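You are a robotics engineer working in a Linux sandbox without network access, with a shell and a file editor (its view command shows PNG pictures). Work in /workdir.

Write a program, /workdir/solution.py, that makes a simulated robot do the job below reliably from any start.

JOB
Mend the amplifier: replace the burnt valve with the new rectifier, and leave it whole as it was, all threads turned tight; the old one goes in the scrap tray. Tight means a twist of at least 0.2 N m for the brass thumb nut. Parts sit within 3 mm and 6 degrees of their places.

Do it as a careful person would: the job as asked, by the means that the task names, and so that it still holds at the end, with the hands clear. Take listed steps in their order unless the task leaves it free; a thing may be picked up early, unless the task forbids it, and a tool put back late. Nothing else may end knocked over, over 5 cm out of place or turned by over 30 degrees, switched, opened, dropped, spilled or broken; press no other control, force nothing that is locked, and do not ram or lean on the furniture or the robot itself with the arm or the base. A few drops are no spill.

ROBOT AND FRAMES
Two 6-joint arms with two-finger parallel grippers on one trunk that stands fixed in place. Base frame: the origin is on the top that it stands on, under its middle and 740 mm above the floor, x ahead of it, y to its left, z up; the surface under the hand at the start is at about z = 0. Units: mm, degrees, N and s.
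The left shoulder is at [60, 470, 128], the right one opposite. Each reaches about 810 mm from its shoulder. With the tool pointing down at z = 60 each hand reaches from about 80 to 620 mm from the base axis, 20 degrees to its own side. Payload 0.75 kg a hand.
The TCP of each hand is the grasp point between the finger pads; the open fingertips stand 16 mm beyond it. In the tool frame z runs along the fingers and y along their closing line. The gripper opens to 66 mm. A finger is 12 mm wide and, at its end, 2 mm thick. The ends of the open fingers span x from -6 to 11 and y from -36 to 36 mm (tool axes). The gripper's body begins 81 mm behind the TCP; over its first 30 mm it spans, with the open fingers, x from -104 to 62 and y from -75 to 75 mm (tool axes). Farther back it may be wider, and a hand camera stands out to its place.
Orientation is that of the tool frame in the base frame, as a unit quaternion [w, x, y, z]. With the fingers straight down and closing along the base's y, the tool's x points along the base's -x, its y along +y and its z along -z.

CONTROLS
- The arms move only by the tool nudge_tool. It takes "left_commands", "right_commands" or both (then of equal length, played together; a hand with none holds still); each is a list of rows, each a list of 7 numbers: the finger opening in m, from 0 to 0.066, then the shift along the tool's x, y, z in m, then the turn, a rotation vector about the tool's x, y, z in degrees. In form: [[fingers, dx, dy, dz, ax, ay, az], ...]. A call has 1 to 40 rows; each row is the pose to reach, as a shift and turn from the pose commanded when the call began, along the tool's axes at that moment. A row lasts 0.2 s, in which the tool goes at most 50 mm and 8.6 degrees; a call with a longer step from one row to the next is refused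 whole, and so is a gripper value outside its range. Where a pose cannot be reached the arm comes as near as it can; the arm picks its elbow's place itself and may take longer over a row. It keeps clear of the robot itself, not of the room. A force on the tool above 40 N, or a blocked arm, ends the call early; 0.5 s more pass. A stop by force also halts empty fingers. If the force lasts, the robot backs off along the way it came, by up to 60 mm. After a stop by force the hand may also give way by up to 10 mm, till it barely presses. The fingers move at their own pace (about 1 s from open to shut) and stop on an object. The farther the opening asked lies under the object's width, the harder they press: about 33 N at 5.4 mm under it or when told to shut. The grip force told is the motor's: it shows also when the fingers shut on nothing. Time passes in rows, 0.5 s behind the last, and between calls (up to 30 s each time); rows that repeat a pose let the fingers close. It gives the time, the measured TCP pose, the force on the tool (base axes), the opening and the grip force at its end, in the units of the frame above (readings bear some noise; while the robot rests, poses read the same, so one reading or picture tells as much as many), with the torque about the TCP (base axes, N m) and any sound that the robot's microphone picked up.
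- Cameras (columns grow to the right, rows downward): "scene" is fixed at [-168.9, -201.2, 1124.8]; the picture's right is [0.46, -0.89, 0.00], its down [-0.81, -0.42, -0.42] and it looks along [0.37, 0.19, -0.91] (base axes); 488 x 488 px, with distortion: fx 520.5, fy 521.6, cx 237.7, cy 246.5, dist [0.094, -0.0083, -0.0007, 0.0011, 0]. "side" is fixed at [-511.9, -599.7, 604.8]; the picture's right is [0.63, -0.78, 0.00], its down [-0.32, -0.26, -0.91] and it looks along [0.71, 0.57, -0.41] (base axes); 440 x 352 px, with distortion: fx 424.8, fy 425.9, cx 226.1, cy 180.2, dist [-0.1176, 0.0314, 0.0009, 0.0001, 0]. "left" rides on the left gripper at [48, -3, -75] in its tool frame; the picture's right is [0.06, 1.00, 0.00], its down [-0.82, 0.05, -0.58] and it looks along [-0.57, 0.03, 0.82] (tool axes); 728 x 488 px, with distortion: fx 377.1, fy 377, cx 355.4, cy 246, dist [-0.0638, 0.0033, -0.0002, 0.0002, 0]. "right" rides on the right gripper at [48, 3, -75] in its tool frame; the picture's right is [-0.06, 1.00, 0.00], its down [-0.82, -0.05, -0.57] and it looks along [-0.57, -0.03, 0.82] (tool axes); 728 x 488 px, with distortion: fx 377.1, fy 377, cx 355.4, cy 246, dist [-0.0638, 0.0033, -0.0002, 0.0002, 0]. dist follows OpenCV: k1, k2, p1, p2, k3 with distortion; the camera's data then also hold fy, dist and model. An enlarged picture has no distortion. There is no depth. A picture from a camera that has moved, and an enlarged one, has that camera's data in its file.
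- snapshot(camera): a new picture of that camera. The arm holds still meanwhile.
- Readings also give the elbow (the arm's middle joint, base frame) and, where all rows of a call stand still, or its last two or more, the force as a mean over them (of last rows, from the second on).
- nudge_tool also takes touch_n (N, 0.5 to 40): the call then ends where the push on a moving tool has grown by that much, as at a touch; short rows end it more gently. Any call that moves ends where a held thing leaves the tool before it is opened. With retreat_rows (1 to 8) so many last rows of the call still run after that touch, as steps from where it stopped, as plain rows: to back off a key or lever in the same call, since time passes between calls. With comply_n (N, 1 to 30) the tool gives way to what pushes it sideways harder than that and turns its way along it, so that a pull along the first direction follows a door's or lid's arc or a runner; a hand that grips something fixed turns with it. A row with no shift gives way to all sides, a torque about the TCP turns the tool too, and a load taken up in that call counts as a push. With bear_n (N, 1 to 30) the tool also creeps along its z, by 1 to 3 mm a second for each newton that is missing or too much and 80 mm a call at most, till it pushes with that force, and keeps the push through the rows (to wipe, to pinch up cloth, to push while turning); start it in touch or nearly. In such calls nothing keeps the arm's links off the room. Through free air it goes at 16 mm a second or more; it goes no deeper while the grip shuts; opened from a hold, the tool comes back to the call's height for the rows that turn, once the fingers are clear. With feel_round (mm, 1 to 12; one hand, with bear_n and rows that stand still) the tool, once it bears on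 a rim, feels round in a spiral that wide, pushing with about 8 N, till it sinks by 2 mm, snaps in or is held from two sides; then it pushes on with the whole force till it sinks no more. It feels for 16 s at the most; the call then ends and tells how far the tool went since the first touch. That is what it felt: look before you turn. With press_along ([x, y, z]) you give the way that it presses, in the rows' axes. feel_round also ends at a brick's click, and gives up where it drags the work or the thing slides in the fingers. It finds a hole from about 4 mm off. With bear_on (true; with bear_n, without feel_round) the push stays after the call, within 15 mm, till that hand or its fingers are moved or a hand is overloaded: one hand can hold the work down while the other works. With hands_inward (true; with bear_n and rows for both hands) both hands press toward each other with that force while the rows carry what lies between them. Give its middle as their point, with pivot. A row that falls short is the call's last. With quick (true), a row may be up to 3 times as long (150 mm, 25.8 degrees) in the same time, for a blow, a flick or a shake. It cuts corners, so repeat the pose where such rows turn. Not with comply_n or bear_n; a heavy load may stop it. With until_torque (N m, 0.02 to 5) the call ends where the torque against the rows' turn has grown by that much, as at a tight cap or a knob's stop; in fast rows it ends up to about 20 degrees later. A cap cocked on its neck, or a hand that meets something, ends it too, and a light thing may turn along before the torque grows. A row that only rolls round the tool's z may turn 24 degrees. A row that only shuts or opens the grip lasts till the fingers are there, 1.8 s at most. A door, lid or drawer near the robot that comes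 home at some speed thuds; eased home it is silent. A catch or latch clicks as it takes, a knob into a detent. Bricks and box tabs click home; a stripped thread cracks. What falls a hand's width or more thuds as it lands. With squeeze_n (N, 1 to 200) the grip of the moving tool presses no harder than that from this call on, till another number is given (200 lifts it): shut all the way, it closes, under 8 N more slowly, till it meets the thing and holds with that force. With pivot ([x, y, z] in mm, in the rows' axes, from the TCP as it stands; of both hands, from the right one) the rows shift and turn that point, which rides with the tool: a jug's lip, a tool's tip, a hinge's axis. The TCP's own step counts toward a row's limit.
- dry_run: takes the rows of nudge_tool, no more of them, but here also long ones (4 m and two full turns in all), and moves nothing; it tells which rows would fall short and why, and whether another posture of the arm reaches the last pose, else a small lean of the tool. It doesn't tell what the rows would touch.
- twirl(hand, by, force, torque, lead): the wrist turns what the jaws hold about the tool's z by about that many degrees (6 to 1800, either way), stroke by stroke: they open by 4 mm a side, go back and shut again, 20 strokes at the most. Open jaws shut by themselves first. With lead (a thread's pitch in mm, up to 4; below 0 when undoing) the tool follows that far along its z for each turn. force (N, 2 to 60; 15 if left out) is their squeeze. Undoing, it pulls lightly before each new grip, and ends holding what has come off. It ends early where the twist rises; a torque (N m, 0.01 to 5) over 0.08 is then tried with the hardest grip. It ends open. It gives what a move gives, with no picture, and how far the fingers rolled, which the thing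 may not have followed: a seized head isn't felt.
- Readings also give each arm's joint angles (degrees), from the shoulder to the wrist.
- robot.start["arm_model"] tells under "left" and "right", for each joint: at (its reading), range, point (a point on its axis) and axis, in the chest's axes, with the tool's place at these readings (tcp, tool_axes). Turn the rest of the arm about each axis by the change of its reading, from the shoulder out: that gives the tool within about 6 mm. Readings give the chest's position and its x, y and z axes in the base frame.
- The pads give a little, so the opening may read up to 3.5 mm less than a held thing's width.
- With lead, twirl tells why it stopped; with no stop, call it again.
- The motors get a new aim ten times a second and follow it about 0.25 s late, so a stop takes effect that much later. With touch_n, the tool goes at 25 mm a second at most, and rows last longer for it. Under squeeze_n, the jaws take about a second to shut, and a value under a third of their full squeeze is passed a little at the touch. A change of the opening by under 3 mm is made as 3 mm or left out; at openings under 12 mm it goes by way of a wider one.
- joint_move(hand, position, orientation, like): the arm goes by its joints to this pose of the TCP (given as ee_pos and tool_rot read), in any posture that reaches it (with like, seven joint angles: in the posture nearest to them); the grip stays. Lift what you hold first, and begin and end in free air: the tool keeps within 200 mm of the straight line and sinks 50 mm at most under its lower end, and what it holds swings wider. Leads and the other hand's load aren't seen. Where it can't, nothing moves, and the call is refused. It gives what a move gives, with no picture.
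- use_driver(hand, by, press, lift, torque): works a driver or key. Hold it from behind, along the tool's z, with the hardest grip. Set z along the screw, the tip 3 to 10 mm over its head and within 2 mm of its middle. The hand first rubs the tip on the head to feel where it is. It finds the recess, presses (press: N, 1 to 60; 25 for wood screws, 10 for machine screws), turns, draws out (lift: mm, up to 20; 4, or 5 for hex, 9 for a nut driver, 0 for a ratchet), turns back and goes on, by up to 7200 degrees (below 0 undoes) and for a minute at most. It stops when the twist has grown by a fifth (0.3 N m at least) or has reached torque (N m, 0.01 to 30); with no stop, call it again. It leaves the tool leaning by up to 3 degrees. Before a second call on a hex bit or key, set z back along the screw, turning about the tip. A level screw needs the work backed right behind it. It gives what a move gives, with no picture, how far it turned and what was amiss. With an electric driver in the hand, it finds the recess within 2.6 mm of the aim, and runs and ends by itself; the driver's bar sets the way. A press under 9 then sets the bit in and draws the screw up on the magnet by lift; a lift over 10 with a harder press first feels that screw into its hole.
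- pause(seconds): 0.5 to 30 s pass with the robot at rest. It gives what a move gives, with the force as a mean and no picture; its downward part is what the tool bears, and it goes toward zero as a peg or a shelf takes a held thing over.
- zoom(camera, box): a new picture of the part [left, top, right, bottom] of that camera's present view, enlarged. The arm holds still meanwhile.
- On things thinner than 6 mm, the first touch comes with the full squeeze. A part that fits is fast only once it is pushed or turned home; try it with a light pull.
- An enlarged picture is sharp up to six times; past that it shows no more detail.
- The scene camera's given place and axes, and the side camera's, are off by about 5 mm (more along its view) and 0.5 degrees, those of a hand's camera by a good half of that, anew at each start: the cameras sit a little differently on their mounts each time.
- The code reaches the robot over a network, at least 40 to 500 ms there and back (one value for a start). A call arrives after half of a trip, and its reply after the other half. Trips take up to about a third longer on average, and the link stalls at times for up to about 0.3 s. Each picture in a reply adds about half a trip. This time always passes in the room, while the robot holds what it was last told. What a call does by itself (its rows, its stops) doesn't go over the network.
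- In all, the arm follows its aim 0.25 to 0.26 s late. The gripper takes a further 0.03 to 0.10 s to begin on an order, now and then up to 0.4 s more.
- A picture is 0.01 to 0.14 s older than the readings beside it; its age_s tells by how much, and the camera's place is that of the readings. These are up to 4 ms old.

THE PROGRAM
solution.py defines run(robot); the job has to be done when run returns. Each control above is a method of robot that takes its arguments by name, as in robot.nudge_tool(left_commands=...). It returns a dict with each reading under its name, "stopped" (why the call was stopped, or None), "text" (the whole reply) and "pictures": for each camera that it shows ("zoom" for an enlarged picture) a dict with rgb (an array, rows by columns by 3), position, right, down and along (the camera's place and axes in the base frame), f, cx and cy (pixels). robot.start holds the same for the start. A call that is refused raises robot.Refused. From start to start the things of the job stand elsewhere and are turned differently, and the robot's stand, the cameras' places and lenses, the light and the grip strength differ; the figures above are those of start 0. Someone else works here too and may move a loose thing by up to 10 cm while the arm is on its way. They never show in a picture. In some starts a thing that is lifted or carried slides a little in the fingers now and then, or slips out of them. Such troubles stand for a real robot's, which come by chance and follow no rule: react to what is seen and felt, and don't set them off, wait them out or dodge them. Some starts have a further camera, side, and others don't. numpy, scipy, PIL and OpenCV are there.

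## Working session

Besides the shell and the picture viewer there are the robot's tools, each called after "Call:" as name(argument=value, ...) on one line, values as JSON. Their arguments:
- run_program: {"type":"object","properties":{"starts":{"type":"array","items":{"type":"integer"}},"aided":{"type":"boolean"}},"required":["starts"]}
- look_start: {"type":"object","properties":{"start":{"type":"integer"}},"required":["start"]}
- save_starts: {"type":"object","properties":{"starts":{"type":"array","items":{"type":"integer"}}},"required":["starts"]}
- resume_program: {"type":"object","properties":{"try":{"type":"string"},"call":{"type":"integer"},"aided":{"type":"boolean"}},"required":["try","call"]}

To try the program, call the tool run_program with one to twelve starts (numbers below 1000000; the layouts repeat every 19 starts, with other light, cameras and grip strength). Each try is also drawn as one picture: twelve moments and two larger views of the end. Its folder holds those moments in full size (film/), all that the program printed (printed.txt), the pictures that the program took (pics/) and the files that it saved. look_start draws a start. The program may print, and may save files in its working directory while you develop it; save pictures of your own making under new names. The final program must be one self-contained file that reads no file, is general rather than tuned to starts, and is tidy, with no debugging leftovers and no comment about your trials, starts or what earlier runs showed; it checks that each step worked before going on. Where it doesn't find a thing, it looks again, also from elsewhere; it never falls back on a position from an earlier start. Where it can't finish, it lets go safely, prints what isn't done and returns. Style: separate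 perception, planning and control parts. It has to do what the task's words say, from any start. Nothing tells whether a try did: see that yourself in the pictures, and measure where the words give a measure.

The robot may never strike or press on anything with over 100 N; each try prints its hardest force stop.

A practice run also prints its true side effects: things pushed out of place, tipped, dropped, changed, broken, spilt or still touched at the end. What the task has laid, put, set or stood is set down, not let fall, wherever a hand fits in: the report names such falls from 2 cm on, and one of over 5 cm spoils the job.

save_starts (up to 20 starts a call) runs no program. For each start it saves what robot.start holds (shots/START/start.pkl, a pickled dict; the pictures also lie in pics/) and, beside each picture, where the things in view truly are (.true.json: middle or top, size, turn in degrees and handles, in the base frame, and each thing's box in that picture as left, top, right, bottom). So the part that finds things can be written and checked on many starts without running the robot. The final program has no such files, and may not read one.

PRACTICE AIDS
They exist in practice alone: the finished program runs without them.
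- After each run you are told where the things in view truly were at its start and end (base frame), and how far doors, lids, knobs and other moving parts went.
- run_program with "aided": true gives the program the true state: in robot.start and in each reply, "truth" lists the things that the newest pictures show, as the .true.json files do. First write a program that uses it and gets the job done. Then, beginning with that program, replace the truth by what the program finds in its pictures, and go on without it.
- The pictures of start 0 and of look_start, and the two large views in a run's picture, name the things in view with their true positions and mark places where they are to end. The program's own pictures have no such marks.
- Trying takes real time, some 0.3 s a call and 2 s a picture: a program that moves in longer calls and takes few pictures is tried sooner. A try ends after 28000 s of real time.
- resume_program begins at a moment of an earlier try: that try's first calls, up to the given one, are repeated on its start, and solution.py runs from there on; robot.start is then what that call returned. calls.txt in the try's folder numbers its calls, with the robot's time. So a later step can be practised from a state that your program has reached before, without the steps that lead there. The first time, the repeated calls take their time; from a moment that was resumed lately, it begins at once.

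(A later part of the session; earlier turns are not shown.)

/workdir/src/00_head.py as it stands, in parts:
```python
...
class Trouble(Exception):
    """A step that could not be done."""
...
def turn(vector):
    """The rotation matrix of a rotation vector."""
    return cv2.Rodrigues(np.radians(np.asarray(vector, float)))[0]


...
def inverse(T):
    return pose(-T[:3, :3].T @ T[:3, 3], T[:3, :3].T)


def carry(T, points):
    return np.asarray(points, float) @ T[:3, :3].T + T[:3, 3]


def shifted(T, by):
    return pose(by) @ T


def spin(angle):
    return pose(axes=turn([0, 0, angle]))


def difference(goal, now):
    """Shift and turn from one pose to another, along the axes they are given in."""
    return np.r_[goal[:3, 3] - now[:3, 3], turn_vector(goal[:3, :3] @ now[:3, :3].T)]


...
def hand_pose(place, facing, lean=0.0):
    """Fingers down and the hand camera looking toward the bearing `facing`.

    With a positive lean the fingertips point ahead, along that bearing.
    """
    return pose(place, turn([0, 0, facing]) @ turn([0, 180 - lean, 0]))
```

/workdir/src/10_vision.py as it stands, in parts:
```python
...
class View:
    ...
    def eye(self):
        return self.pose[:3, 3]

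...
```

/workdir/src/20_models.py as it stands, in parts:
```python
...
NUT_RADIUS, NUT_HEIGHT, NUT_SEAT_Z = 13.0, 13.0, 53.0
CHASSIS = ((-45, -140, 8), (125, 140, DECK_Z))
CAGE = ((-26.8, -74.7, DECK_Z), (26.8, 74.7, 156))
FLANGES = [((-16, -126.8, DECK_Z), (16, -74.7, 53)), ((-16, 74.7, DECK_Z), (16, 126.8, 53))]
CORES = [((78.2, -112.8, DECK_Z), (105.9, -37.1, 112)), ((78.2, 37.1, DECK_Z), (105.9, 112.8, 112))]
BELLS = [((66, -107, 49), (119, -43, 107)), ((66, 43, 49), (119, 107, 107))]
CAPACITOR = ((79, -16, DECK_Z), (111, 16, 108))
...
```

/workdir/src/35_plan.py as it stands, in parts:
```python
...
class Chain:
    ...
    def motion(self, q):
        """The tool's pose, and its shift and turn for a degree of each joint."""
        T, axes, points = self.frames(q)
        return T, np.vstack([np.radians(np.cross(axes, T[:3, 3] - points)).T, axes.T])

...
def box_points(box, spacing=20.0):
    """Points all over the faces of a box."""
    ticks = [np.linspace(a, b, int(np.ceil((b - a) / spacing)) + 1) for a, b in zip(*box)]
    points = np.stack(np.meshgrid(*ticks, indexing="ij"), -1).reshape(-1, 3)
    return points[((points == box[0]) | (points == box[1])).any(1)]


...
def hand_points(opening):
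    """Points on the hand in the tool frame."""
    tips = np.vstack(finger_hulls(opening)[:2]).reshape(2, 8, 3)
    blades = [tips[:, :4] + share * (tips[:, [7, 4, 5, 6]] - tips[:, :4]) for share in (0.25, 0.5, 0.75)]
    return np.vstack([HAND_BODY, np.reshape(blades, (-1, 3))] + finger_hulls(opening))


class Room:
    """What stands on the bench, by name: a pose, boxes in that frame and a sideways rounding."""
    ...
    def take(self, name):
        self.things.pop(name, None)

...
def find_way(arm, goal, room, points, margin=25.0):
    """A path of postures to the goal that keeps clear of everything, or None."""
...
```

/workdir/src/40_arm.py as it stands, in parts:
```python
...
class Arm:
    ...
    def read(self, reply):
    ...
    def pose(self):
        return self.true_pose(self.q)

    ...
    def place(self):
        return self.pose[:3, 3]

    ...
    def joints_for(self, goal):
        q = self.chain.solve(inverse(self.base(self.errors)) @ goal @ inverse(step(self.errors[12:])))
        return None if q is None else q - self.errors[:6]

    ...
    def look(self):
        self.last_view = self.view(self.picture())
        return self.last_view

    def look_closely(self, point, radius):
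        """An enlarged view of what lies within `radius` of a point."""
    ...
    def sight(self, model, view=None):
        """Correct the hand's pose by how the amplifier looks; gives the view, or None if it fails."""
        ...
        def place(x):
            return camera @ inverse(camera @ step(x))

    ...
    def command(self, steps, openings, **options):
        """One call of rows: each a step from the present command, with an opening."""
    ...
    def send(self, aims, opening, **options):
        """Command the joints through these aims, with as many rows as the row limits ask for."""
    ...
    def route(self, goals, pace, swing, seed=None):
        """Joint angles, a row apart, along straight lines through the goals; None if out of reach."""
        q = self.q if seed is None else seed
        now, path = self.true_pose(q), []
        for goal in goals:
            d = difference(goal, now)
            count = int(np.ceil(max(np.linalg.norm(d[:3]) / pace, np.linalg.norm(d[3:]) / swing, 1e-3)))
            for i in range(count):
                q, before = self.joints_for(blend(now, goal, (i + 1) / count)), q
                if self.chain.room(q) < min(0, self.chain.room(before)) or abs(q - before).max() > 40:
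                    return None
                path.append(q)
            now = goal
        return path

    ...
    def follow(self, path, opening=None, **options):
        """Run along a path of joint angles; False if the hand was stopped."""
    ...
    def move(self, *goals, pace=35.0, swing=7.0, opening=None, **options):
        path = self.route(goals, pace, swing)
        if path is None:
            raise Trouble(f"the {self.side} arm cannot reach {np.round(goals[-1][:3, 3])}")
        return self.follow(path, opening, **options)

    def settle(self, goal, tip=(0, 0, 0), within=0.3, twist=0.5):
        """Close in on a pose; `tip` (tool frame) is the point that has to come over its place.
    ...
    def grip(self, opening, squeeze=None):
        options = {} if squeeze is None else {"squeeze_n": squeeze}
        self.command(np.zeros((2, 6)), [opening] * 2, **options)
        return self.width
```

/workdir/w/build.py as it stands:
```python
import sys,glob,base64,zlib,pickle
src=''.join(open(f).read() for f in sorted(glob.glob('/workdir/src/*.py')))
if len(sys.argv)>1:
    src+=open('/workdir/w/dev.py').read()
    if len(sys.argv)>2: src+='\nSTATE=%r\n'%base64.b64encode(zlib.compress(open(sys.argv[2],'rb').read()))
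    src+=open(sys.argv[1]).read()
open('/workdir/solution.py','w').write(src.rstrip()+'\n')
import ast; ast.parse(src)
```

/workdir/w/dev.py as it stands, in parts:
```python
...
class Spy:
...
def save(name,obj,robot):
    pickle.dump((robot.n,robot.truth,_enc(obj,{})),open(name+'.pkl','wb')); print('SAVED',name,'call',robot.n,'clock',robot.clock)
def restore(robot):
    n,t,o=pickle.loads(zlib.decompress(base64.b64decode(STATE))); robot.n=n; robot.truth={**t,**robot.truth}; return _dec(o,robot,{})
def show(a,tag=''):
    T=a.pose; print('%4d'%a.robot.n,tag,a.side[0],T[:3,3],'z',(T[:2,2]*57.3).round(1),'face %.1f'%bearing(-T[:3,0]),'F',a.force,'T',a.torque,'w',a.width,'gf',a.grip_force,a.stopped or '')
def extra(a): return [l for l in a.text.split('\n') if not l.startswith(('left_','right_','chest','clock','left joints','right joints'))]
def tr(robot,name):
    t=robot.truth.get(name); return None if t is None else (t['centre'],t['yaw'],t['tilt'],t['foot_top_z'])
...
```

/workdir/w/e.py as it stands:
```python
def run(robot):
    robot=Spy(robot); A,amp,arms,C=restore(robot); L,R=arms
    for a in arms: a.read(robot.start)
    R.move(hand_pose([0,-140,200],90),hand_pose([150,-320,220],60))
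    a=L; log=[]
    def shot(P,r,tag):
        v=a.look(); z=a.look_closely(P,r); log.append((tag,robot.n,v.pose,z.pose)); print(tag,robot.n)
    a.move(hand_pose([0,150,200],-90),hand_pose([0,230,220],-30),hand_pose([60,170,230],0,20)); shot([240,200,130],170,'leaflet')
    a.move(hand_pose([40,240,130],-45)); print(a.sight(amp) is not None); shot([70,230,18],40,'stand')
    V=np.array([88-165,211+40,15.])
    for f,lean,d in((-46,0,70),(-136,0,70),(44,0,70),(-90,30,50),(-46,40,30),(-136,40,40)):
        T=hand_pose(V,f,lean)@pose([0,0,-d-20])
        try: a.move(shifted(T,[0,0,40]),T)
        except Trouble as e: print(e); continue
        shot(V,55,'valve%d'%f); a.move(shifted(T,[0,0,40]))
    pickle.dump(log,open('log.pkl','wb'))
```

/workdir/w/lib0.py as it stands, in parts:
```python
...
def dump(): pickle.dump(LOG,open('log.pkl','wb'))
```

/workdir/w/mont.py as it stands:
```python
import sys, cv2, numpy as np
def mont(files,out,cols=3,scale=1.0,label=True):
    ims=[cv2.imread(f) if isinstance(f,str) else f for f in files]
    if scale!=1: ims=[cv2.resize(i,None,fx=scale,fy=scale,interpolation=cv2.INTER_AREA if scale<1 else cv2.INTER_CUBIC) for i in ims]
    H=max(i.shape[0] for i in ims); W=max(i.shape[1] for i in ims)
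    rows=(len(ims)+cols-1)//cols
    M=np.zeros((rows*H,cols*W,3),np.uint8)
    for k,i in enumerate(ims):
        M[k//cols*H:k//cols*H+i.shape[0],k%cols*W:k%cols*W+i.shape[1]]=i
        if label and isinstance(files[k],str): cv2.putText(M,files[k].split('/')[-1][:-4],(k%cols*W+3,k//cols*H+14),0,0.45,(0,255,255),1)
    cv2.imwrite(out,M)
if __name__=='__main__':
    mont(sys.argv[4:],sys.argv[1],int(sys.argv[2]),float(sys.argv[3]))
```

View /workdir/w/a.png

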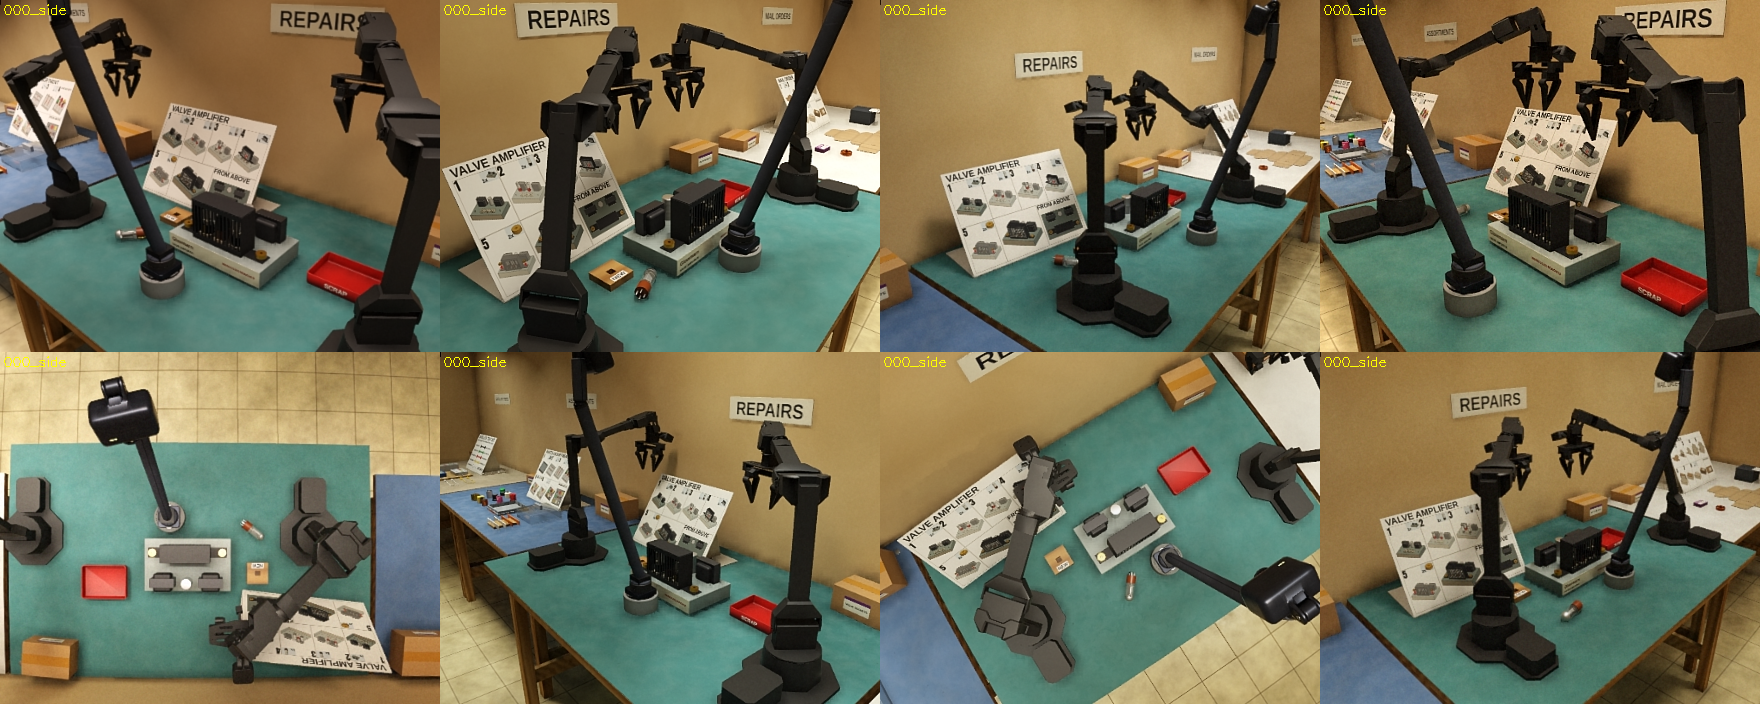

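```bash
cd /workdir && sed -i 's/if self.chain.room(q) < min(0, self.chain.room(before)) or abs/if q is None or self.chain.room(q) < min(0, self.chain.room(before)) or abs/' src/40_arm.py && cat > w/steps.py <<'EOF'
def mkroom(robot,A):
    room=Room(); B=pose(-A); T=robot.truth
    room.put('amp',np.eye(4),[CHASSIS,CAPACITOR]+CORES+BELLS)
    room.put('cage',np.eye(4),[CAGE]+FLANGES)
    room.put('mast foot',B,[((0,0,0),(0,0,100))],50)
    room.put('mast',B@pose((0,0,90),turn([0,-16,0])),[((0,0,0),(0,0,700))],25)
    for e in(1,-1):
        room.put('plate%d'%e,B@pose((60,e*470,0)),[((0,0,0),(0,0,18))],110)
        room.put('drum%d'%e,B@pose((60,e*470,0)),[((0,0,0),(0,0,175))],72)
        room.put('box%d'%e,B@pose((60,e*470,0)),[((-205,-60,0),(0,60,60))])
    t=T['leaflet']; room.put('leaflet',B@pose(np.array(t['centre'])*[1,1,0])@spin(t['yaw']+90)@pose((-96,0,0),turn([0,28,0])),[((0,-210,0),(120,210,300))])
    room.put('tray',B@pose(np.array(T['scrap tray']['centre'])*[1,1,0]),[((-55,-75,0),(55,75,30))])
    room.put('stand',B@pose(np.array(T['valve stand']['centre'])*[1,1,0]),[((-35,-35,0),(35,35,18))])
    return room
def travel(a,T,room,load=None,opening=None):
    pts=hand_points(max(a.width,opening or 0))
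    if load is not None: pts=np.vstack([pts,load])
    t=time.time(); p=find_way(a,T,room,pts); t=time.time()-t
    if p is None: raise Trouble('no way')
    print('   way',len(p),'%.1fs'%t); return a.follow(p,opening)
def rollrows(a,seq,**kw): a.command([[0,0,dz,0,0,r] for w,r,dz in seq],[w for w,r,dz in seq],**kw)
def unscrew(a,amp,robot):
    e=a.end; f=-90*e; z=NUT_SEAT_Z
    T=hand_pose([0,e*112,z+19.5],f-15)
    a.move(shifted(T,[0,0,18]),opening=36); a.settle(shifted(T,[0,0,18]),within=0.8); a.move(T,pace=5)
    for k in range(20):
        T=hand_pose([0,e*112,z+19.5],f-15)
        d=difference(T,a.pose)
        if abs(d[:3]).max()>1.6 or abs(d[5])>3: a.settle(T,within=1.0,twist=2)
        show(a,'open')
        s=[(19,0,0),(19,-15,0),(19,-30,0),(19,-30,0),(31,-30,0),(31,-15,0),(31,0,0)]
        rollrows(a,s*5+s[:4]); z0=a.place[2]; show(a,'strokes'); z=min(z+0.5,59.3)
        rollrows(a,[(19,0,-10)]*2); rise=a.place[2]-z0; print('   pull',k,'rise %.1f'%rise,a.force,a.width,a.stopped)
        if rise>3 and a.force[2]>-8.5: return z0-z
        rollrows(a,[(19,0,10),(19,0,10),(31,0,10),(31,15,10),(31,30,10)])
def put_down(a,T,opening,press=4):
    a.move(shifted(T,[0,0,12]),pace=15); a.move(shifted(T,[0,0,-press]),pace=3); show(a,'down'); a.grip(opening); show(a,'let go'); a.move(shifted(a.pose,[0,0,45]),pace=15)
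EOF
cat w/steps.py > w/e.py; cat >> w/e.py <<'EOF'
def run(robot):
    robot=Spy(robot); A,amp,arms,C=restore(robot); L,R=arms
    for a in arms: a.read(robot.start); a.aim=a.q.copy()
    room=mkroom(robot,A)
    rest={a:hand_pose(np.array([230,a.end*440,320])-A,0) for a in arms}
    for a in arms: a.move(shifted(a.pose,[0,a.end*50,60]))
    travel(L,rest[L],room)
    for a,spot in((R,[-20,-215,0]),(L,[-20,330,0])):
        e=a.end
        travel(a,hand_pose([0,e*112,110],-90*e),room); print(a.sight(amp) is not None)
        h=unscrew(a,amp,robot); print('h',h); del amp.nuts[e]
        a.move(shifted(a.pose,[0,0,15]),pace=8); a.look(); a.look_closely(a.place-[0,0,10],28)
        T=hand_pose(np.array(spot)+[0,0,h],-90*e); travel(a,shifted(T,[0,0,40]),room); put_down(a,T,45); a.look(); print(tr(robot,'nut%+d'%e))
        if e==1: 
            travel(a,hand_pose([0,112,105],-90),room); a.look(); a.look_closely([0,112,55],25)
        travel(a,rest[a],room)
    save('s5',(A,amp,arms,C,room,{a.side:T for a,T in rest.items()}),robot)
    a=R; T=hand_pose([0,0,143],90)
    travel(a,shifted(T,[0,-40,90]),room,opening=66); print(a.sight(amp) is not None,a.last_fit.support)
    a.move(shifted(T,[0,0,45])); print(a.sight(amp) is not None,a.last_fit.support); a.settle(shifted(T,[0,0,45]),within=0.6); a.move(T,pace=8); a.settle(T,within=0.8); show(a,'at cage')
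    a.grip(0); show(a,'grip'); a.look()
    a.move(shifted(a.pose,[0,0,20]),pace=4); show(a,'up'); a.move(shifted(T,[0,0,108]),pace=10); show(a,'up'); a.look(); print(tr(robot,'valve cage'))
    amp.caged=False; room.take('cage'); room.put('valves',np.eye(4),[((0,y,50),(0,y,146)) for y in(-46,0,46)],15)
    load=carry(inverse(T),np.vstack([box_points(b) for b in [CAGE]+FLANGES]))
    P=hand_pose([-250,-200,93],90); travel(a,shifted(P,[0,0,30]),room,load); put_down(a,P,66); a.look(); print(tr(robot,'valve cage'))
    room.put('cage',P@inverse(T),[CAGE]+FLANGES)
    save('s6',(A,amp,arms,C,room,{a.side:T for a,T in rest.items()}),robot)
    for T in(hand_pose([-60,-120,190],60,10),hand_pose([-80,-10,170],0,10),hand_pose([0,-40,210],90)):
        travel(a,T,room); print(a.sight(amp) is not None,a.last_fit.support); a.look_closely([0,0,90],70)
EOF
python3 w/build.py w/e.py w/s1.pkl
```

```text
(no output)
```

Call:
resume_program(try="007_start0", call=71, aided=true)

```text
start 0: the program ran to its end; ended at 647 s after 176 calls; force stops 0; side effects: none; picture: runs/014_start0/film.png
truly, at the start (base frame, mm): valve cage middle [165.0, -40.0, 103.0], turned -90.0 degrees; output valve middle [165.0, 6.0, 99.0], turned -90.0 degrees; output valve middle [165.0, -86.0, 99.0], turned -90.0 degrees; rectifier middle [88.0, 211.0, 14.0], turned -136.0 degrees; brass thumb nut middle [165.0, 72.0, 60.0], turned -90.0 degrees; brass thumb nut middle [165.0, -152.0, 60.0], turned -90.0 degrees; burnt valve middle [165.0, -40.0, 99.0], turned -90.0 degrees; amp scrap top [265.0, -320.0, 4.0], turned -90.0 degrees; scrap tray middle [265.0, -320.0, 15.0], turned -90.0 degrees; leaflet middle [402.0, 215.0, 133.0], turned -90.0 degrees; amplifier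 chassis middle [205.0, -40.0, 56.0], turned -90.0 degrees; valve stand middle [235.0, 190.0, 9.0], turned -90.0 degrees; valve socket carton middle [515.0, -500.0, 40.0], turned -94.0 degrees; mixed part carton middle [505.0, 760.0, 50.0], turned -93.0 degrees
truly, at the end (base frame, mm): valve cage middle [-85.0, -238.0, 53.0], turned -91.0 degrees; output valve middle [165.0, 6.0, 99.0], turned -90.0 degrees; output valve middle [165.0, -86.0, 99.0], turned -90.0 degrees; rectifier middle [88.0, 211.0, 14.0], turned -136.0 degrees; brass thumb nut middle [145.0, 289.0, 7.0], turned -90.0 degrees; brass thumb nut middle [146.0, -255.0, 7.0], turned -65.0 degrees; burnt valve middle [165.0, -40.0, 99.0], turned -90.0 degrees; amp scrap top [265.0, -320.0, 4.0], turned -90.0 degrees; amplifier chassis middle [205.0, -40.0, 56.0], turned -90.0 degrees; scrap tray middle [265.0, -320.0, 15.0], turned -90.0 degrees; valve stand middle [235.0, 190.0, 9.0], turned -90.0 degrees; leaflet middle [402.0, 215.0, 133.0], turned -90.0 degrees
 open l [ -0.39 111.59  79.08] z [ 0.1 -0.2] face -104.3 F [ 1.6 -6.9  0.7] T [0.08 0.07 0.14] w 31.0 gf 0.1 
 192 strokes l [ -0.26 112.83  79.68] z [ 0.2 -0.4] face -75.6 F [ 1.   0.5 -0.3] T [-0.04 -0.09 -0.1 ] w 22.9 gf 20.5 
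   pull 11 rise 1.4 [  1.9   0.5 -10.6] 22.9 None
 194 open l [ -0.5  111.47  80.3 ] z [ 0.1 -0.4] face -104.7 F [ 1.1 -3.2  1.6] T [ 0.01 -0.04  0.04] w 31.0 gf 0.1 
 195 strokes l [  0.14 113.33  80.37] z [ 0.2 -0.3] face -75.2 F [ 1.2 -1.   0.6] T [ 0.04  0.   -0.1 ] w 23.5 gf 30.3 
   pull 12 rise 2.0 [ 2.1 -2.2 -6.3] 23.2 None
 198 open l [ -0.02 112.08  80.66] z [ 0.2 -0.2] face -105.0 F [-1.7  7.9  0.4] T [-0.1   0.06  0.13] w 31.3 gf 0.1 
 199 strokes l [  0.56 110.32  80.29] z [ 0.2 -0.5] face -75.8 F [-0.3  1.   1.8] T [ 0.18  0.1  -0.11] w 23.8 gf 32.1 
   pull 13 rise 2.3 [ 0.3 -0.3 -4.9] 23.8 None
 203 open l [  0.28 111.67  79.38] z [0. 0.] face -105.0 F [-1.  -2.4  1.2] T [-0.13  0.04  0.11] w 30.7 gf 0.1 
 204 strokes l [ -0.   113.7   78.87] z [-0.1  0.3] face -75.5 F [-1.5  1.5  1.6] T [-0.13  0.13 -0.08] w 24.4 gf 31.8 
   pull 14 rise 3.1 [ 0.4 -1.  -3.5] 24.4 None
h 19.571792388932877
   way 6 0.1s
 211 down l [-18.86 330.47  18.94] z [0.2 0.1] face -89.9 F [-1.4  4.9 23.9] T [ 0.18  0.2  -0.03] w 24.4 gf 32.3 
 212 let go l [-13.15 330.21  17.02] z [ 1.1 -0. ] face -89.9 F [6.8 2.6 9.2] T [ 0.02  0.13 -0.07] w 44.1 gf 0.1 
([145.0, 289.0, 7.0], -90.0, 0, [0.0, 13.0])
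   way 7 0.1s
   way 15 0.2s
SAVED s5 call 218 clock 607.0
   way 14 0.1s
True 0.7444794952681388
True 0.8214285714285714
 227 at cage r [ -0.7  -0.2 140.7] z [ 0.1 -0.6] face 90.1 F [-0.7 -0.6  1.3] T [ 0.06  0.01 -0.1 ] w 66.1 gf 0.1 
 228 grip r [ -0.31  -0.69 140.82] z [-0.1 -0.7] face 90.1 F [-1.9 -4.9 -0.5] T [ 0.35 -0.06 -0.05] w 53.4 gf 32.4 
 230 up r [ -0.18  -1.01 154.63] z [-0.1 -1.5] face 90.2 F [ 0.1  0.  -5.6] T [ 0.13  0.04 -0.05] w 53.4 gf 32.7 
 231 up r [ -0.25  -2.01 254.4 ] z [0.1 0.1] face 90.1 F [-2.7 -8.  -5.7] T [-0.08 -0.04  0.08] w 53.4 gf 33.0 
([167.0, -42.0, 217.0], -90.0, 1, [162.0, 272.0])
   way 15 4.0s
 235 down r [-249.1  -199.94   89.75] z [ 0.1 -0.3] face 89.5 F [ 0.2 -1.8  2. ] T [-0.33  0.08  0.05] w 53.4 gf 32.2 
 236 let go r [-248.99 -199.84   89.05] z [ 0.2 -0.4] face 89.5 F [ 0.8 -2.   1.4] T [-0.05  0.    0.06] w 66.1 gf 0.0 
([-85.0, -238.0, 53.0], -91.0, 0, [0.0, 106.0])
SAVED s6 call 238 clock 637.7
   way 6 0.1s
True 0.9075342465753424
   way 9 0.1s
True 0.9188191881918819
   way 13 0.1s
True 0.85
```

```bash
cd /workdir && cat runs/014_start0/printed.txt | cut -c1-150 | awk 'NR<22 || /pull 1[01]|^h|way|down|let|^\(|True|False|SAVED|cage|grip|up/' | head -90;  python3 w/mont.py w/a.png 4 0.62 $(ls runs/014_start0/pics/*.png | tail -20)
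```

```text
   way 13 0.1s
   way 2 0.0s
True
  79 open r [   0.75 -112.81   72.31] z [-0.  -0.1] face 74.7 F [-1.1  0.7  2.9] T [-0.09  0.06  0.04] w 36.0 gf 0.1 
  80 strokes r [   1.06 -114.13   69.94] z [-0.1 -0.5] face 104.1 F [-0.9 -1.3  0. ] T [ 0.01 -0.04 -0.14] w 22.9 gf 19.5 
   pull 0 rise 1.4 [  1.4   3.8 -13.9] 22.9 None
  84 open r [   0.46 -111.3    71.79] z [-0.1  0.2] face 74.6 F [ 1.5  1.6 -2.9] T [-0.16 -0.04  0.12] w 31.0 gf 0.1 
  85 strokes r [  -0.03 -110.69   73.87] z [-0.1  0.2] face 104.1 F [ 0.3  0.5 -0.2] T [-0.1   0.   -0.11] w 23.2 gf 24.1 
   pull 1 rise 1.0 [  2.2   4.1 -17. ] 22.9 None
  91 open r [  -0.23 -112.52   72.59] z [ 0.1 -0.1] face 74.9 F [ 0.8  2.3 -0.7] T [-0.13  0.    0.12] w 31.0 gf 0.0 
  92 strokes r [   0.08 -112.1    73.08] z [-0.1  0.2] face 104.1 F [1.7 3.3 0.2] T [-0.17  0.18 -0.12] w 24.1 gf 31.9 
   pull 2 rise 1.0 [  2.3   6.6 -16.7] 23.2 None
  94 open r [   1.15 -111.7    74.26] z [0.2 0.6] face 75.0 F [ 0.8  1.2 -0.3] T [0.12 0.   0.  ] w 31.0 gf 0.0 
  95 strokes r [   0.16 -111.78   74.27] z [-0.1  0.5] face 104.6 F [ 0.2  2.  -0.8] T [-0.16  0.08 -0.05] w 24.4 gf 32.1 
   pull 3 rise 1.1 [  0.8   4.1 -15.3] 23.2 None
  97 open r [   0.96 -110.99   75.44] z [0.2 0.7] face 75.2 F [1.5 2.2 0.4] T [-0.09  0.05  0.07] w 31.0 gf 0.1 
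  98 strokes r [  -0.32 -110.78   75.03] z [0.  0.8] face 104.1 F [0.3 1.8 0.8] T [ 0.    0.21 -0.12] w 24.4 gf 32.2 
   pull 4 rise 0.8 [  1.5   4.7 -20.4] 24.4 None
 100 open r [   0.25 -111.19   75.44] z [0.2 0.7] face 75.3 F [0.7 2.1 1.7] T [-0.1   0.04  0.04] w 31.3 gf 0.1 
 101 strokes r [   0.36 -111.79   75.26] z [0.  0.4] face 104.0 F [-1.1 -0.2  1.3] T [-0.06  0.14 -0.08] w 23.2 gf 19.8 
   pull 5 rise 0.9 [  1.6   4.6 -15.9] 22.9 None
   pull 10 rise 1.3 [  1.8   1.2 -12.9] 22.9 None
   pull 11 rise 1.4 [  1.9   1.9 -14.1] 22.9 None
h 16.687683308221708
   way 5 0.1s
 131 down r [ -19.37 -215.     15.99] z [ 0.  -0.2] face 89.7 F [ 0.3 -7.4 22.7] T [-0.31  0.33  0.06] w 23.2 gf 20.9 
 132 let go r [  -9.93 -215.22   16.48] z [1.  0.4] face 89.8 F [ 9.8 -5.5 19.1] T [-0.28  0.37  0.09] w 43.5 gf 0.1 
([146.0, -255.0, 7.0], -65.0, 0, [0.0, 13.0])
   way 13 0.2s
   way 17 0.4s
True
   pull 10 rise 1.5 [ 1.1 -1.  -9.7] 22.9 None
   pull 11 rise 1.4 [  1.9   0.5 -10.6] 22.9 None
h 19.571792388932877
   way 6 0.1s
 211 down l [-18.86 330.47  18.94] z [0.2 0.1] face -89.9 F [-1.4  4.9 23.9] T [ 0.18  0.2  -0.03] w 24.4 gf 32.3 
 212 let go l [-13.15 330.21  17.02] z [ 1.1 -0. ] face -89.9 F [6.8 2.6 9.2] T [ 0.02  0.13 -0.07] w 44.1 gf 0.1 
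([145.0, 289.0, 7.0], -90.0, 0, [0.0, 13.0])
   way 7 0.1s
   way 15 0.2s
SAVED s5 call 218 clock 607.0
   way 14 0.1s
True 0.7444794952681388
True 0.8214285714285714
 227 at cage r [ -0.7  -0.2 140.7] z [ 0.1 -0.6] face 90.1 F [-0.7 -0.6  1.3] T [ 0.06  0.01 -0.1 ] w 66.1 gf 0.1 
 228 grip r [ -0.31  -0.69 140.82] z [-0.1 -0.7] face 90.1 F [-1.9 -4.9 -0.5] T [ 0.35 -0.06 -0.05] w 53.4 gf 32.4 
 230 up r [ -0.18  -1.01 154.63] z [-0.1 -1.5] face 90.2 F [ 0.1  0.  -5.6] T [ 0.13  0.04 -0.05] w 53.4 gf 32.7 
 231 up r [ -0.25  -2.01 254.4 ] z [0.1 0.1] face 90.1 F [-2.7 -8.  -5.7] T [-0.08 -0.04  0.08] w 53.4 gf 33.0 
([167.0, -42.0, 217.0], -90.0, 1, [162.0, 272.0])
   way 15 4.0s
 235 down r [-249.1  -199.94   89.75] z [ 0.1 -0.3] face 89.5 F [ 0.2 -1.8  2. ] T [-0.33  0.08  0.05] w 53.4 gf 32.2 
 236 let go r [-248.99 -199.84   89.05] z [ 0.2 -0.4] face 89.5 F [ 0.8 -2.   1.4] T [-0.05  0.    0.06] w 66.1 gf 0.0 
([-85.0, -238.0, 53.0], -91.0, 0, [0.0, 106.0])
SAVED s6 call 238 clock 637.7
   way 6 0.1s
True 0.9075342465753424
   way 9 0.1s
True 0.9188191881918819
   way 13 0.1s
True 0.85
```

View /workdir/w/a.png

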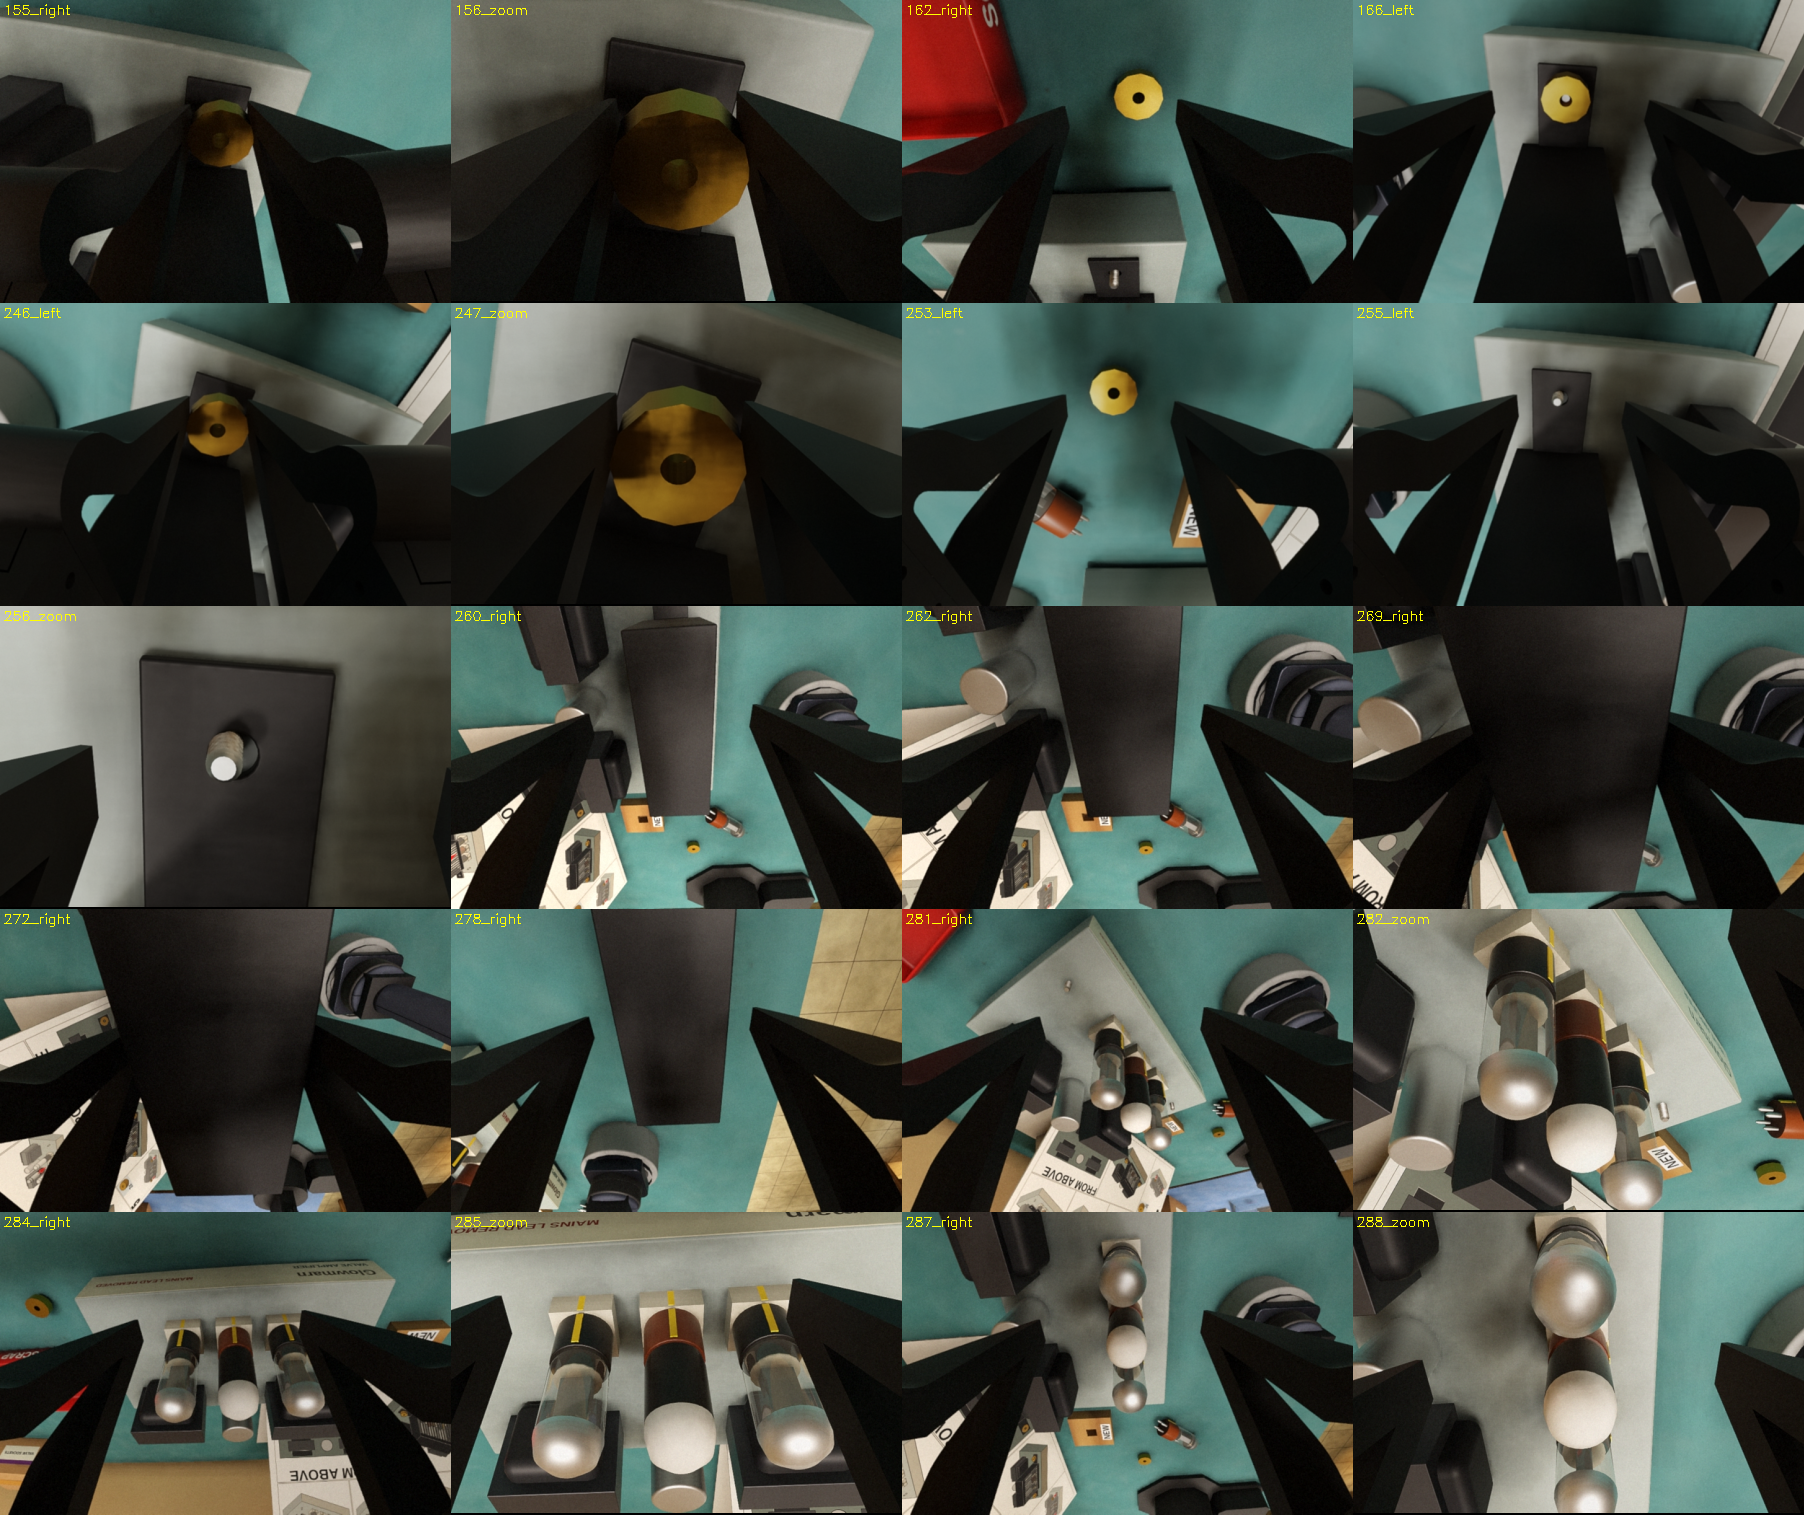

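```bash
cd /workdir && cp runs/014_start0/s5.pkl runs/014_start0/s6.pkl w/
cat >> w/steps.py <<'EOF'
STIFF=np.array([43.0,265.0,227.0,10.4,37.1,10.4])
def give(a,q,F):
    J=a.chain.motion(q)[1][:3]; return np.degrees(np.degrees(J.T@np.array(F,float))/1000/STIFF)
def load6(robot):
    A,amp,arms,C,room,rest=restore(robot)
    for a in arms: a.read(robot.start)
    return A,amp,arms,C,room,rest
EOF
cat w/steps.py > w/e.py; cat >> w/e.py <<'EOF'
def run(robot):
    robot=Spy(robot); A,amp,arms,C,room,rest=load6(robot); L,R=arms; a=R
    T=hand_pose([0,0,122],75,25)
    travel(a,shifted(T,[0,0,55]),room,opening=46); print(a.sight(amp) is not None,a.last_fit.support)
    a.settle(shifted(T,[0,0,45]),within=0.8); a.move(T,pace=8); a.settle(T,within=0.6); show(a,'at valve')
    a.grip(0); show(a,'grip'); a.look(); T0=a.pose
    F=0
    for k in range(30):
        rise=a.place[2]-T0[2,3]
        if rise>13: break
        q=a.joints_for(shifted(T0,[0,0,rise+1])); F+=2.5
        a.send([q+give(a,q,[0,0,F])]*2,0); show(a,'pull %.0f'%F); print(extra(a)) if extra(a) else 0
    a.move(shifted(T0,[0,0,40]),pace=10); show(a,'out'); a.look(); print(tr(robot,'burnt valve'))
    V=inverse(T0)@pose([0,0,52]); load=carry(V,box_points(((-15,-15,0),(15,15,94))))
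    room.put('valves',np.eye(4),[((0,y,50),(0,y,146)) for y in(-46,46)],15)
    a.move(shifted(T0,[0,0,105]))
    P=hand_pose([100,-280,0],-90,-35); P=shifted(P,[100,-280,0]-carry(P@V,[0,0,47])*[1,1,0]); P=shifted(P,[0,0,4+9-(P@V)[2,3]])
    travel(a,shifted(P,[0,0,35]),room,load); a.look(); a.move(shifted(P,[0,0,3]),pace=8); show(a,'above'); 
    a.grip(0,8); show(a,'light'); z=a.place[2]
    for zz in np.arange(z-5,22,-5):
        a.move(shifted(P,[0,0,zz-P[2,3]]),pace=4); show(a,'lay')
    a.look(); print(tr(robot,'burnt valve')); a.grip(44,200); a.move(shifted(a.pose,[0,0,60])); a.look(); print(tr(robot,'burnt valve'))
    save('s7',(A,amp,arms,C,room,rest),robot)
    log=[]
    for T in(hand_pose([-40,-10,170],0,0),hand_pose([0,-10,200],70,0),hand_pose([-90,-60,120],40,20),hand_pose([-10,0,165],0,-20)):
        travel(a,T,room,opening=66); v=a.sight(amp); print(v is not None,a.last_fit.support); z=a.look_closely([0,0,63],28); log.append((robot.n,v.pose,z.pose))
    pickle.dump(log,open('log.pkl','wb'))
EOF
python3 w/build.py w/e.py w/s6.pkl
```

```text
(no output)
```

Call:
resume_program(try="014_start0", call=238, aided=true)

```text
start 0: the program ran to its end; ended at 696 s after 50 calls; force stops 0; side effects: none; picture: runs/015_start0/film.png
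truly, at the start (base frame, mm): valve cage middle [165.0, -40.0, 103.0], turned -90.0 degrees; output valve middle [165.0, 6.0, 99.0], turned -90.0 degrees; output valve middle [165.0, -86.0, 99.0], turned -90.0 degrees; rectifier middle [88.0, 211.0, 14.0], turned -136.0 degrees; brass thumb nut middle [165.0, 72.0, 60.0], turned -90.0 degrees; brass thumb nut middle [165.0, -152.0, 60.0], turned -90.0 degrees; burnt valve middle [165.0, -40.0, 99.0], turned -90.0 degrees; amp scrap top [265.0, -320.0, 4.0], turned -90.0 degrees; scrap tray middle [265.0, -320.0, 15.0], turned -90.0 degrees; leaflet middle [402.0, 215.0, 133.0], turned -90.0 degrees; amplifier chassis middle [205.0, -40.0, 56.0], turned -90.0 degrees; valve stand middle [235.0, 190.0, 9.0], turned -90.0 degrees; valve socket carton middle [515.0, -500.0, 40.0], turned -94.0 degrees; mixed part carton middle [505.0, 760.0, 50.0], turned -93.0 degrees
truly, at the end (base frame, mm): valve cage middle [-85.0, -238.0, 53.0], turned -91.0 degrees; output valve middle [165.0, 7.0, 99.0], turned -90.0 degrees; output valve middle [165.0, -86.0, 99.0], turned -90.0 degrees; rectifier middle [88.0, 211.0, 14.0], turned -136.0 degrees; brass thumb nut middle [145.0, 289.0, 7.0], turned -90.0 degrees; brass thumb nut middle [146.0, -255.0, 7.0], turned -65.0 degrees; burnt valve middle [264.0, -322.0, 18.0], turned -176.0 degrees; amp scrap top [265.0, -320.0, 4.0], turned -90.0 degrees; amplifier chassis middle [205.0, -40.0, 56.0], turned -90.0 degrees; valve stand middle [235.0, 190.0, 9.0], turned -90.0 degrees; scrap tray middle [265.0, -320.0, 15.0], turned -90.0 degrees; leaflet middle [402.0, 215.0, 133.0], turned -90.0 degrees
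gf 32.8 
 250 pull 2 r [  0.06   0.05 122.35] z [ 6.2 23.5] face 74.9 F [-0.7 -1.8 -8. ] T [0.38 0.   0.02] w 26.7 gf 32.8 
 251 pull 5 r [ -0.03   0.04 122.45] z [ 6.3 23.5] face 75.1 F [ -1.6  -3.5 -10.1] T [ 0.31 -0.07 -0.01] w 26.7 gf 32.8 
 252 pull 8 r [ -0.03   0.14 122.45] z [ 6.4 23.4] face 75.1 F [-1.2 -2.8 -9.1] T [-0.14 -0.02 -0.02] w 26.7 gf 32.7 
 253 pull 10 r [ -0.03   0.15 122.45] z [ 6.4 23.4] face 75.1 F [-2.  -3.1 -9.9] T [-0.22  0.01  0.02] w 26.7 gf 32.7 
 254 pull 12 r [ -0.12   0.64 122.83] z [ 6.5 23.5] face 75.3 F [ -2.7  -3.9 -10.5] T [-0.46  0.16 -0.19] w 26.7 gf 32.3 
 255 pull 15 r [ -0.01   1.46 123.5 ] z [ 6.5 23.8] face 75.3 F [ -1.8  -2.6 -10.8] T [-0.52  0.14 -0.06] w 26.7 gf 33.2 
 256 pull 18 r [  0.18   1.85 124.  ] z [ 6.6 24. ] face 75.2 F [ -1.   -5.2 -14.2] T [-0.49  0.23 -0.07] w 26.7 gf 33.1 
 257 pull 20 r [  0.58   2.67 124.4 ] z [ 6.6 24.2] face 75.3 F [ -2.3  -5.  -16.3] T [-0.54  0.13 -0.17] w 26.7 gf 32.9 
 258 pull 22 r [  0.88   3.67 125.26] z [ 6.7 24.4] face 75.2 F [ -1.6  -4.  -17.1] T [-0.57  0.2  -0.11] w 26.7 gf 32.8 
 259 pull 25 r [  3.82  18.69 158.53] z [ 7.8 29.5] face 75.8 F [-1.9  3.1 -2.7] T [-0.22  0.11 -0.1 ] w 26.7 gf 33.5 
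['heard: pop']
 260 out r [  0.32   0.11 159.56] z [ 6.4 23.4] face 75.1 F [-0.5  1.  -4.2] T [ 0.06 -0.12  0.09] w 26.7 gf 33.5 
([165.0, -43.0, 136.0], -89.0, 10, [87.0, 185.0])
   way 28 0.4s
 266 above r [ 101.2  -298.85   51.24] z [ 0.1 33.4] face -89.7 F [0.1 0.1 3.4] T [0.01 0.09 0.01] w 26.7 gf 33.7 
 267 light r [ 101.86 -300.24   50.22] z [ 0.2 33. ] face -90.2 F [3.1 1.2 0.7] T [-0.12 -0.05 -0.08] w 27.3 gf 8.4 
 268 lay r [ 100.27 -300.96   44.77] z [ 0.3 32.5] face -90.5 F [ 1.7 -1.7  4.6] T [-0.01  0.09  0.03] w 27.3 gf 8.4 
 269 lay r [  99.65 -299.36   40.8 ] z [-0.2 32.9] face -89.6 F [ 0.4 -0.9  4.8] T [0.09 0.14 0.03] w 27.3 gf 9.0 
 270 lay r [ 100.54 -300.32   35.45] z [-0.1 32.9] face -89.7 F [-0.6  0.4  4.4] T [0.09 0.16 0.04] w 27.5 gf 9.0 
 271 lay r [ 100.78 -300.34   30.21] z [-0.2 32.9] face -90.2 F [ 0.6 -1.5  4. ] T [0.11 0.08 0.05] w 27.5 gf 8.5 
 272 lay r [ 100.86 -300.5    25.91] z [-0.  32.9] face -90.1 F [ 0.8 -1.6  3.9] T [0.06 0.11 0.05] w 27.3 gf 7.7 
([266.0, -320.0, 19.0], 178.0, 89, [-1.0, 39.0])
([264.0, -322.0, 18.0], -176.0, 93, [-4.0, 41.0])
SAVED s7 call 276 clock 680.6
   way 17 0.2s
True 0.9881422924901185
   way 12 0.2s
True 0.7902097902097902
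   way 8 0.1s
True 0.7905982905982906
   way 11 0.2s
True 0.7894736842105263
```

```bash
cd /workdir && cat runs/015_start0/printed.txt | cut -c1-150;  python3 w/mont.py w/a.png 4 0.62 $(ls runs/015_start0/pics/*.png | tail -12)
```

```text
   way 12 0.2s
True 0.8867924528301887
 247 at valve r [ -0.47  -0.25 122.08] z [ 6.  23.5] face 74.9 F [-0.1 -1.8  2.3] T [-0.15  0.04 -0.02] w 46.1 gf 0.0 
 248 grip r [ -0.04   0.15 122.35] z [ 6.2 23.5] face 74.9 F [ 1.1 -2.5  2.7] T [0.04 0.05 0.11] w 26.7 gf 32.8 
 250 pull 2 r [  0.06   0.05 122.35] z [ 6.2 23.5] face 74.9 F [-0.7 -1.8 -8. ] T [0.38 0.   0.02] w 26.7 gf 32.8 
 251 pull 5 r [ -0.03   0.04 122.45] z [ 6.3 23.5] face 75.1 F [ -1.6  -3.5 -10.1] T [ 0.31 -0.07 -0.01] w 26.7 gf 32.8 
 252 pull 8 r [ -0.03   0.14 122.45] z [ 6.4 23.4] face 75.1 F [-1.2 -2.8 -9.1] T [-0.14 -0.02 -0.02] w 26.7 gf 32.7 
 253 pull 10 r [ -0.03   0.15 122.45] z [ 6.4 23.4] face 75.1 F [-2.  -3.1 -9.9] T [-0.22  0.01  0.02] w 26.7 gf 32.7 
 254 pull 12 r [ -0.12   0.64 122.83] z [ 6.5 23.5] face 75.3 F [ -2.7  -3.9 -10.5] T [-0.46  0.16 -0.19] w 26.7 gf 32.3 
 255 pull 15 r [ -0.01   1.46 123.5 ] z [ 6.5 23.8] face 75.3 F [ -1.8  -2.6 -10.8] T [-0.52  0.14 -0.06] w 26.7 gf 33.2 
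 256 pull 18 r [  0.18   1.85 124.  ] z [ 6.6 24. ] face 75.2 F [ -1.   -5.2 -14.2] T [-0.49  0.23 -0.07] w 26.7 gf 33.1 
 257 pull 20 r [  0.58   2.67 124.4 ] z [ 6.6 24.2] face 75.3 F [ -2.3  -5.  -16.3] T [-0.54  0.13 -0.17] w 26.7 gf 32.9 
 258 pull 22 r [  0.88   3.67 125.26] z [ 6.7 24.4] face 75.2 F [ -1.6  -4.  -17.1] T [-0.57  0.2  -0.11] w 26.7 gf 32.8 
 259 pull 25 r [  3.82  18.69 158.53] z [ 7.8 29.5] face 75.8 F [-1.9  3.1 -2.7] T [-0.22  0.11 -0.1 ] w 26.7 gf 33.5 
['heard: pop']
 260 out r [  0.32   0.11 159.56] z [ 6.4 23.4] face 75.1 F [-0.5  1.  -4.2] T [ 0.06 -0.12  0.09] w 26.7 gf 33.5 
([165.0, -43.0, 136.0], -89.0, 10, [87.0, 185.0])
   way 28 0.4s
 266 above r [ 101.2  -298.85   51.24] z [ 0.1 33.4] face -89.7 F [0.1 0.1 3.4] T [0.01 0.09 0.01] w 26.7 gf 33.7 
 267 light r [ 101.86 -300.24   50.22] z [ 0.2 33. ] face -90.2 F [3.1 1.2 0.7] T [-0.12 -0.05 -0.08] w 27.3 gf 8.4 
 268 lay r [ 100.27 -300.96   44.77] z [ 0.3 32.5] face -90.5 F [ 1.7 -1.7  4.6] T [-0.01  0.09  0.03] w 27.3 gf 8.4 
 269 lay r [  99.65 -299.36   40.8 ] z [-0.2 32.9] face -89.6 F [ 0.4 -0.9  4.8] T [0.09 0.14 0.03] w 27.3 gf 9.0 
 270 lay r [ 100.54 -300.32   35.45] z [-0.1 32.9] face -89.7 F [-0.6  0.4  4.4] T [0.09 0.16 0.04] w 27.5 gf 9.0 
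 271 lay r [ 100.78 -300.34   30.21] z [-0.2 32.9] face -90.2 F [ 0.6 -1.5  4. ] T [0.11 0.08 0.05] w 27.5 gf 8.5 
 272 lay r [ 100.86 -300.5    25.91] z [-0.  32.9] face -90.1 F [ 0.8 -1.6  3.9] T [0.06 0.11 0.05] w 27.3 gf 7.7 
([266.0, -320.0, 19.0], 178.0, 89, [-1.0, 39.0])
([264.0, -322.0, 18.0], -176.0, 93, [-4.0, 41.0])
SAVED s7 call 276 clock 680.6
   way 17 0.2s
True 0.9881422924901185
   way 12 0.2s
True 0.7902097902097902
   way 8 0.1s
True 0.7905982905982906
   way 11 0.2s
True 0.7894736842105263
```

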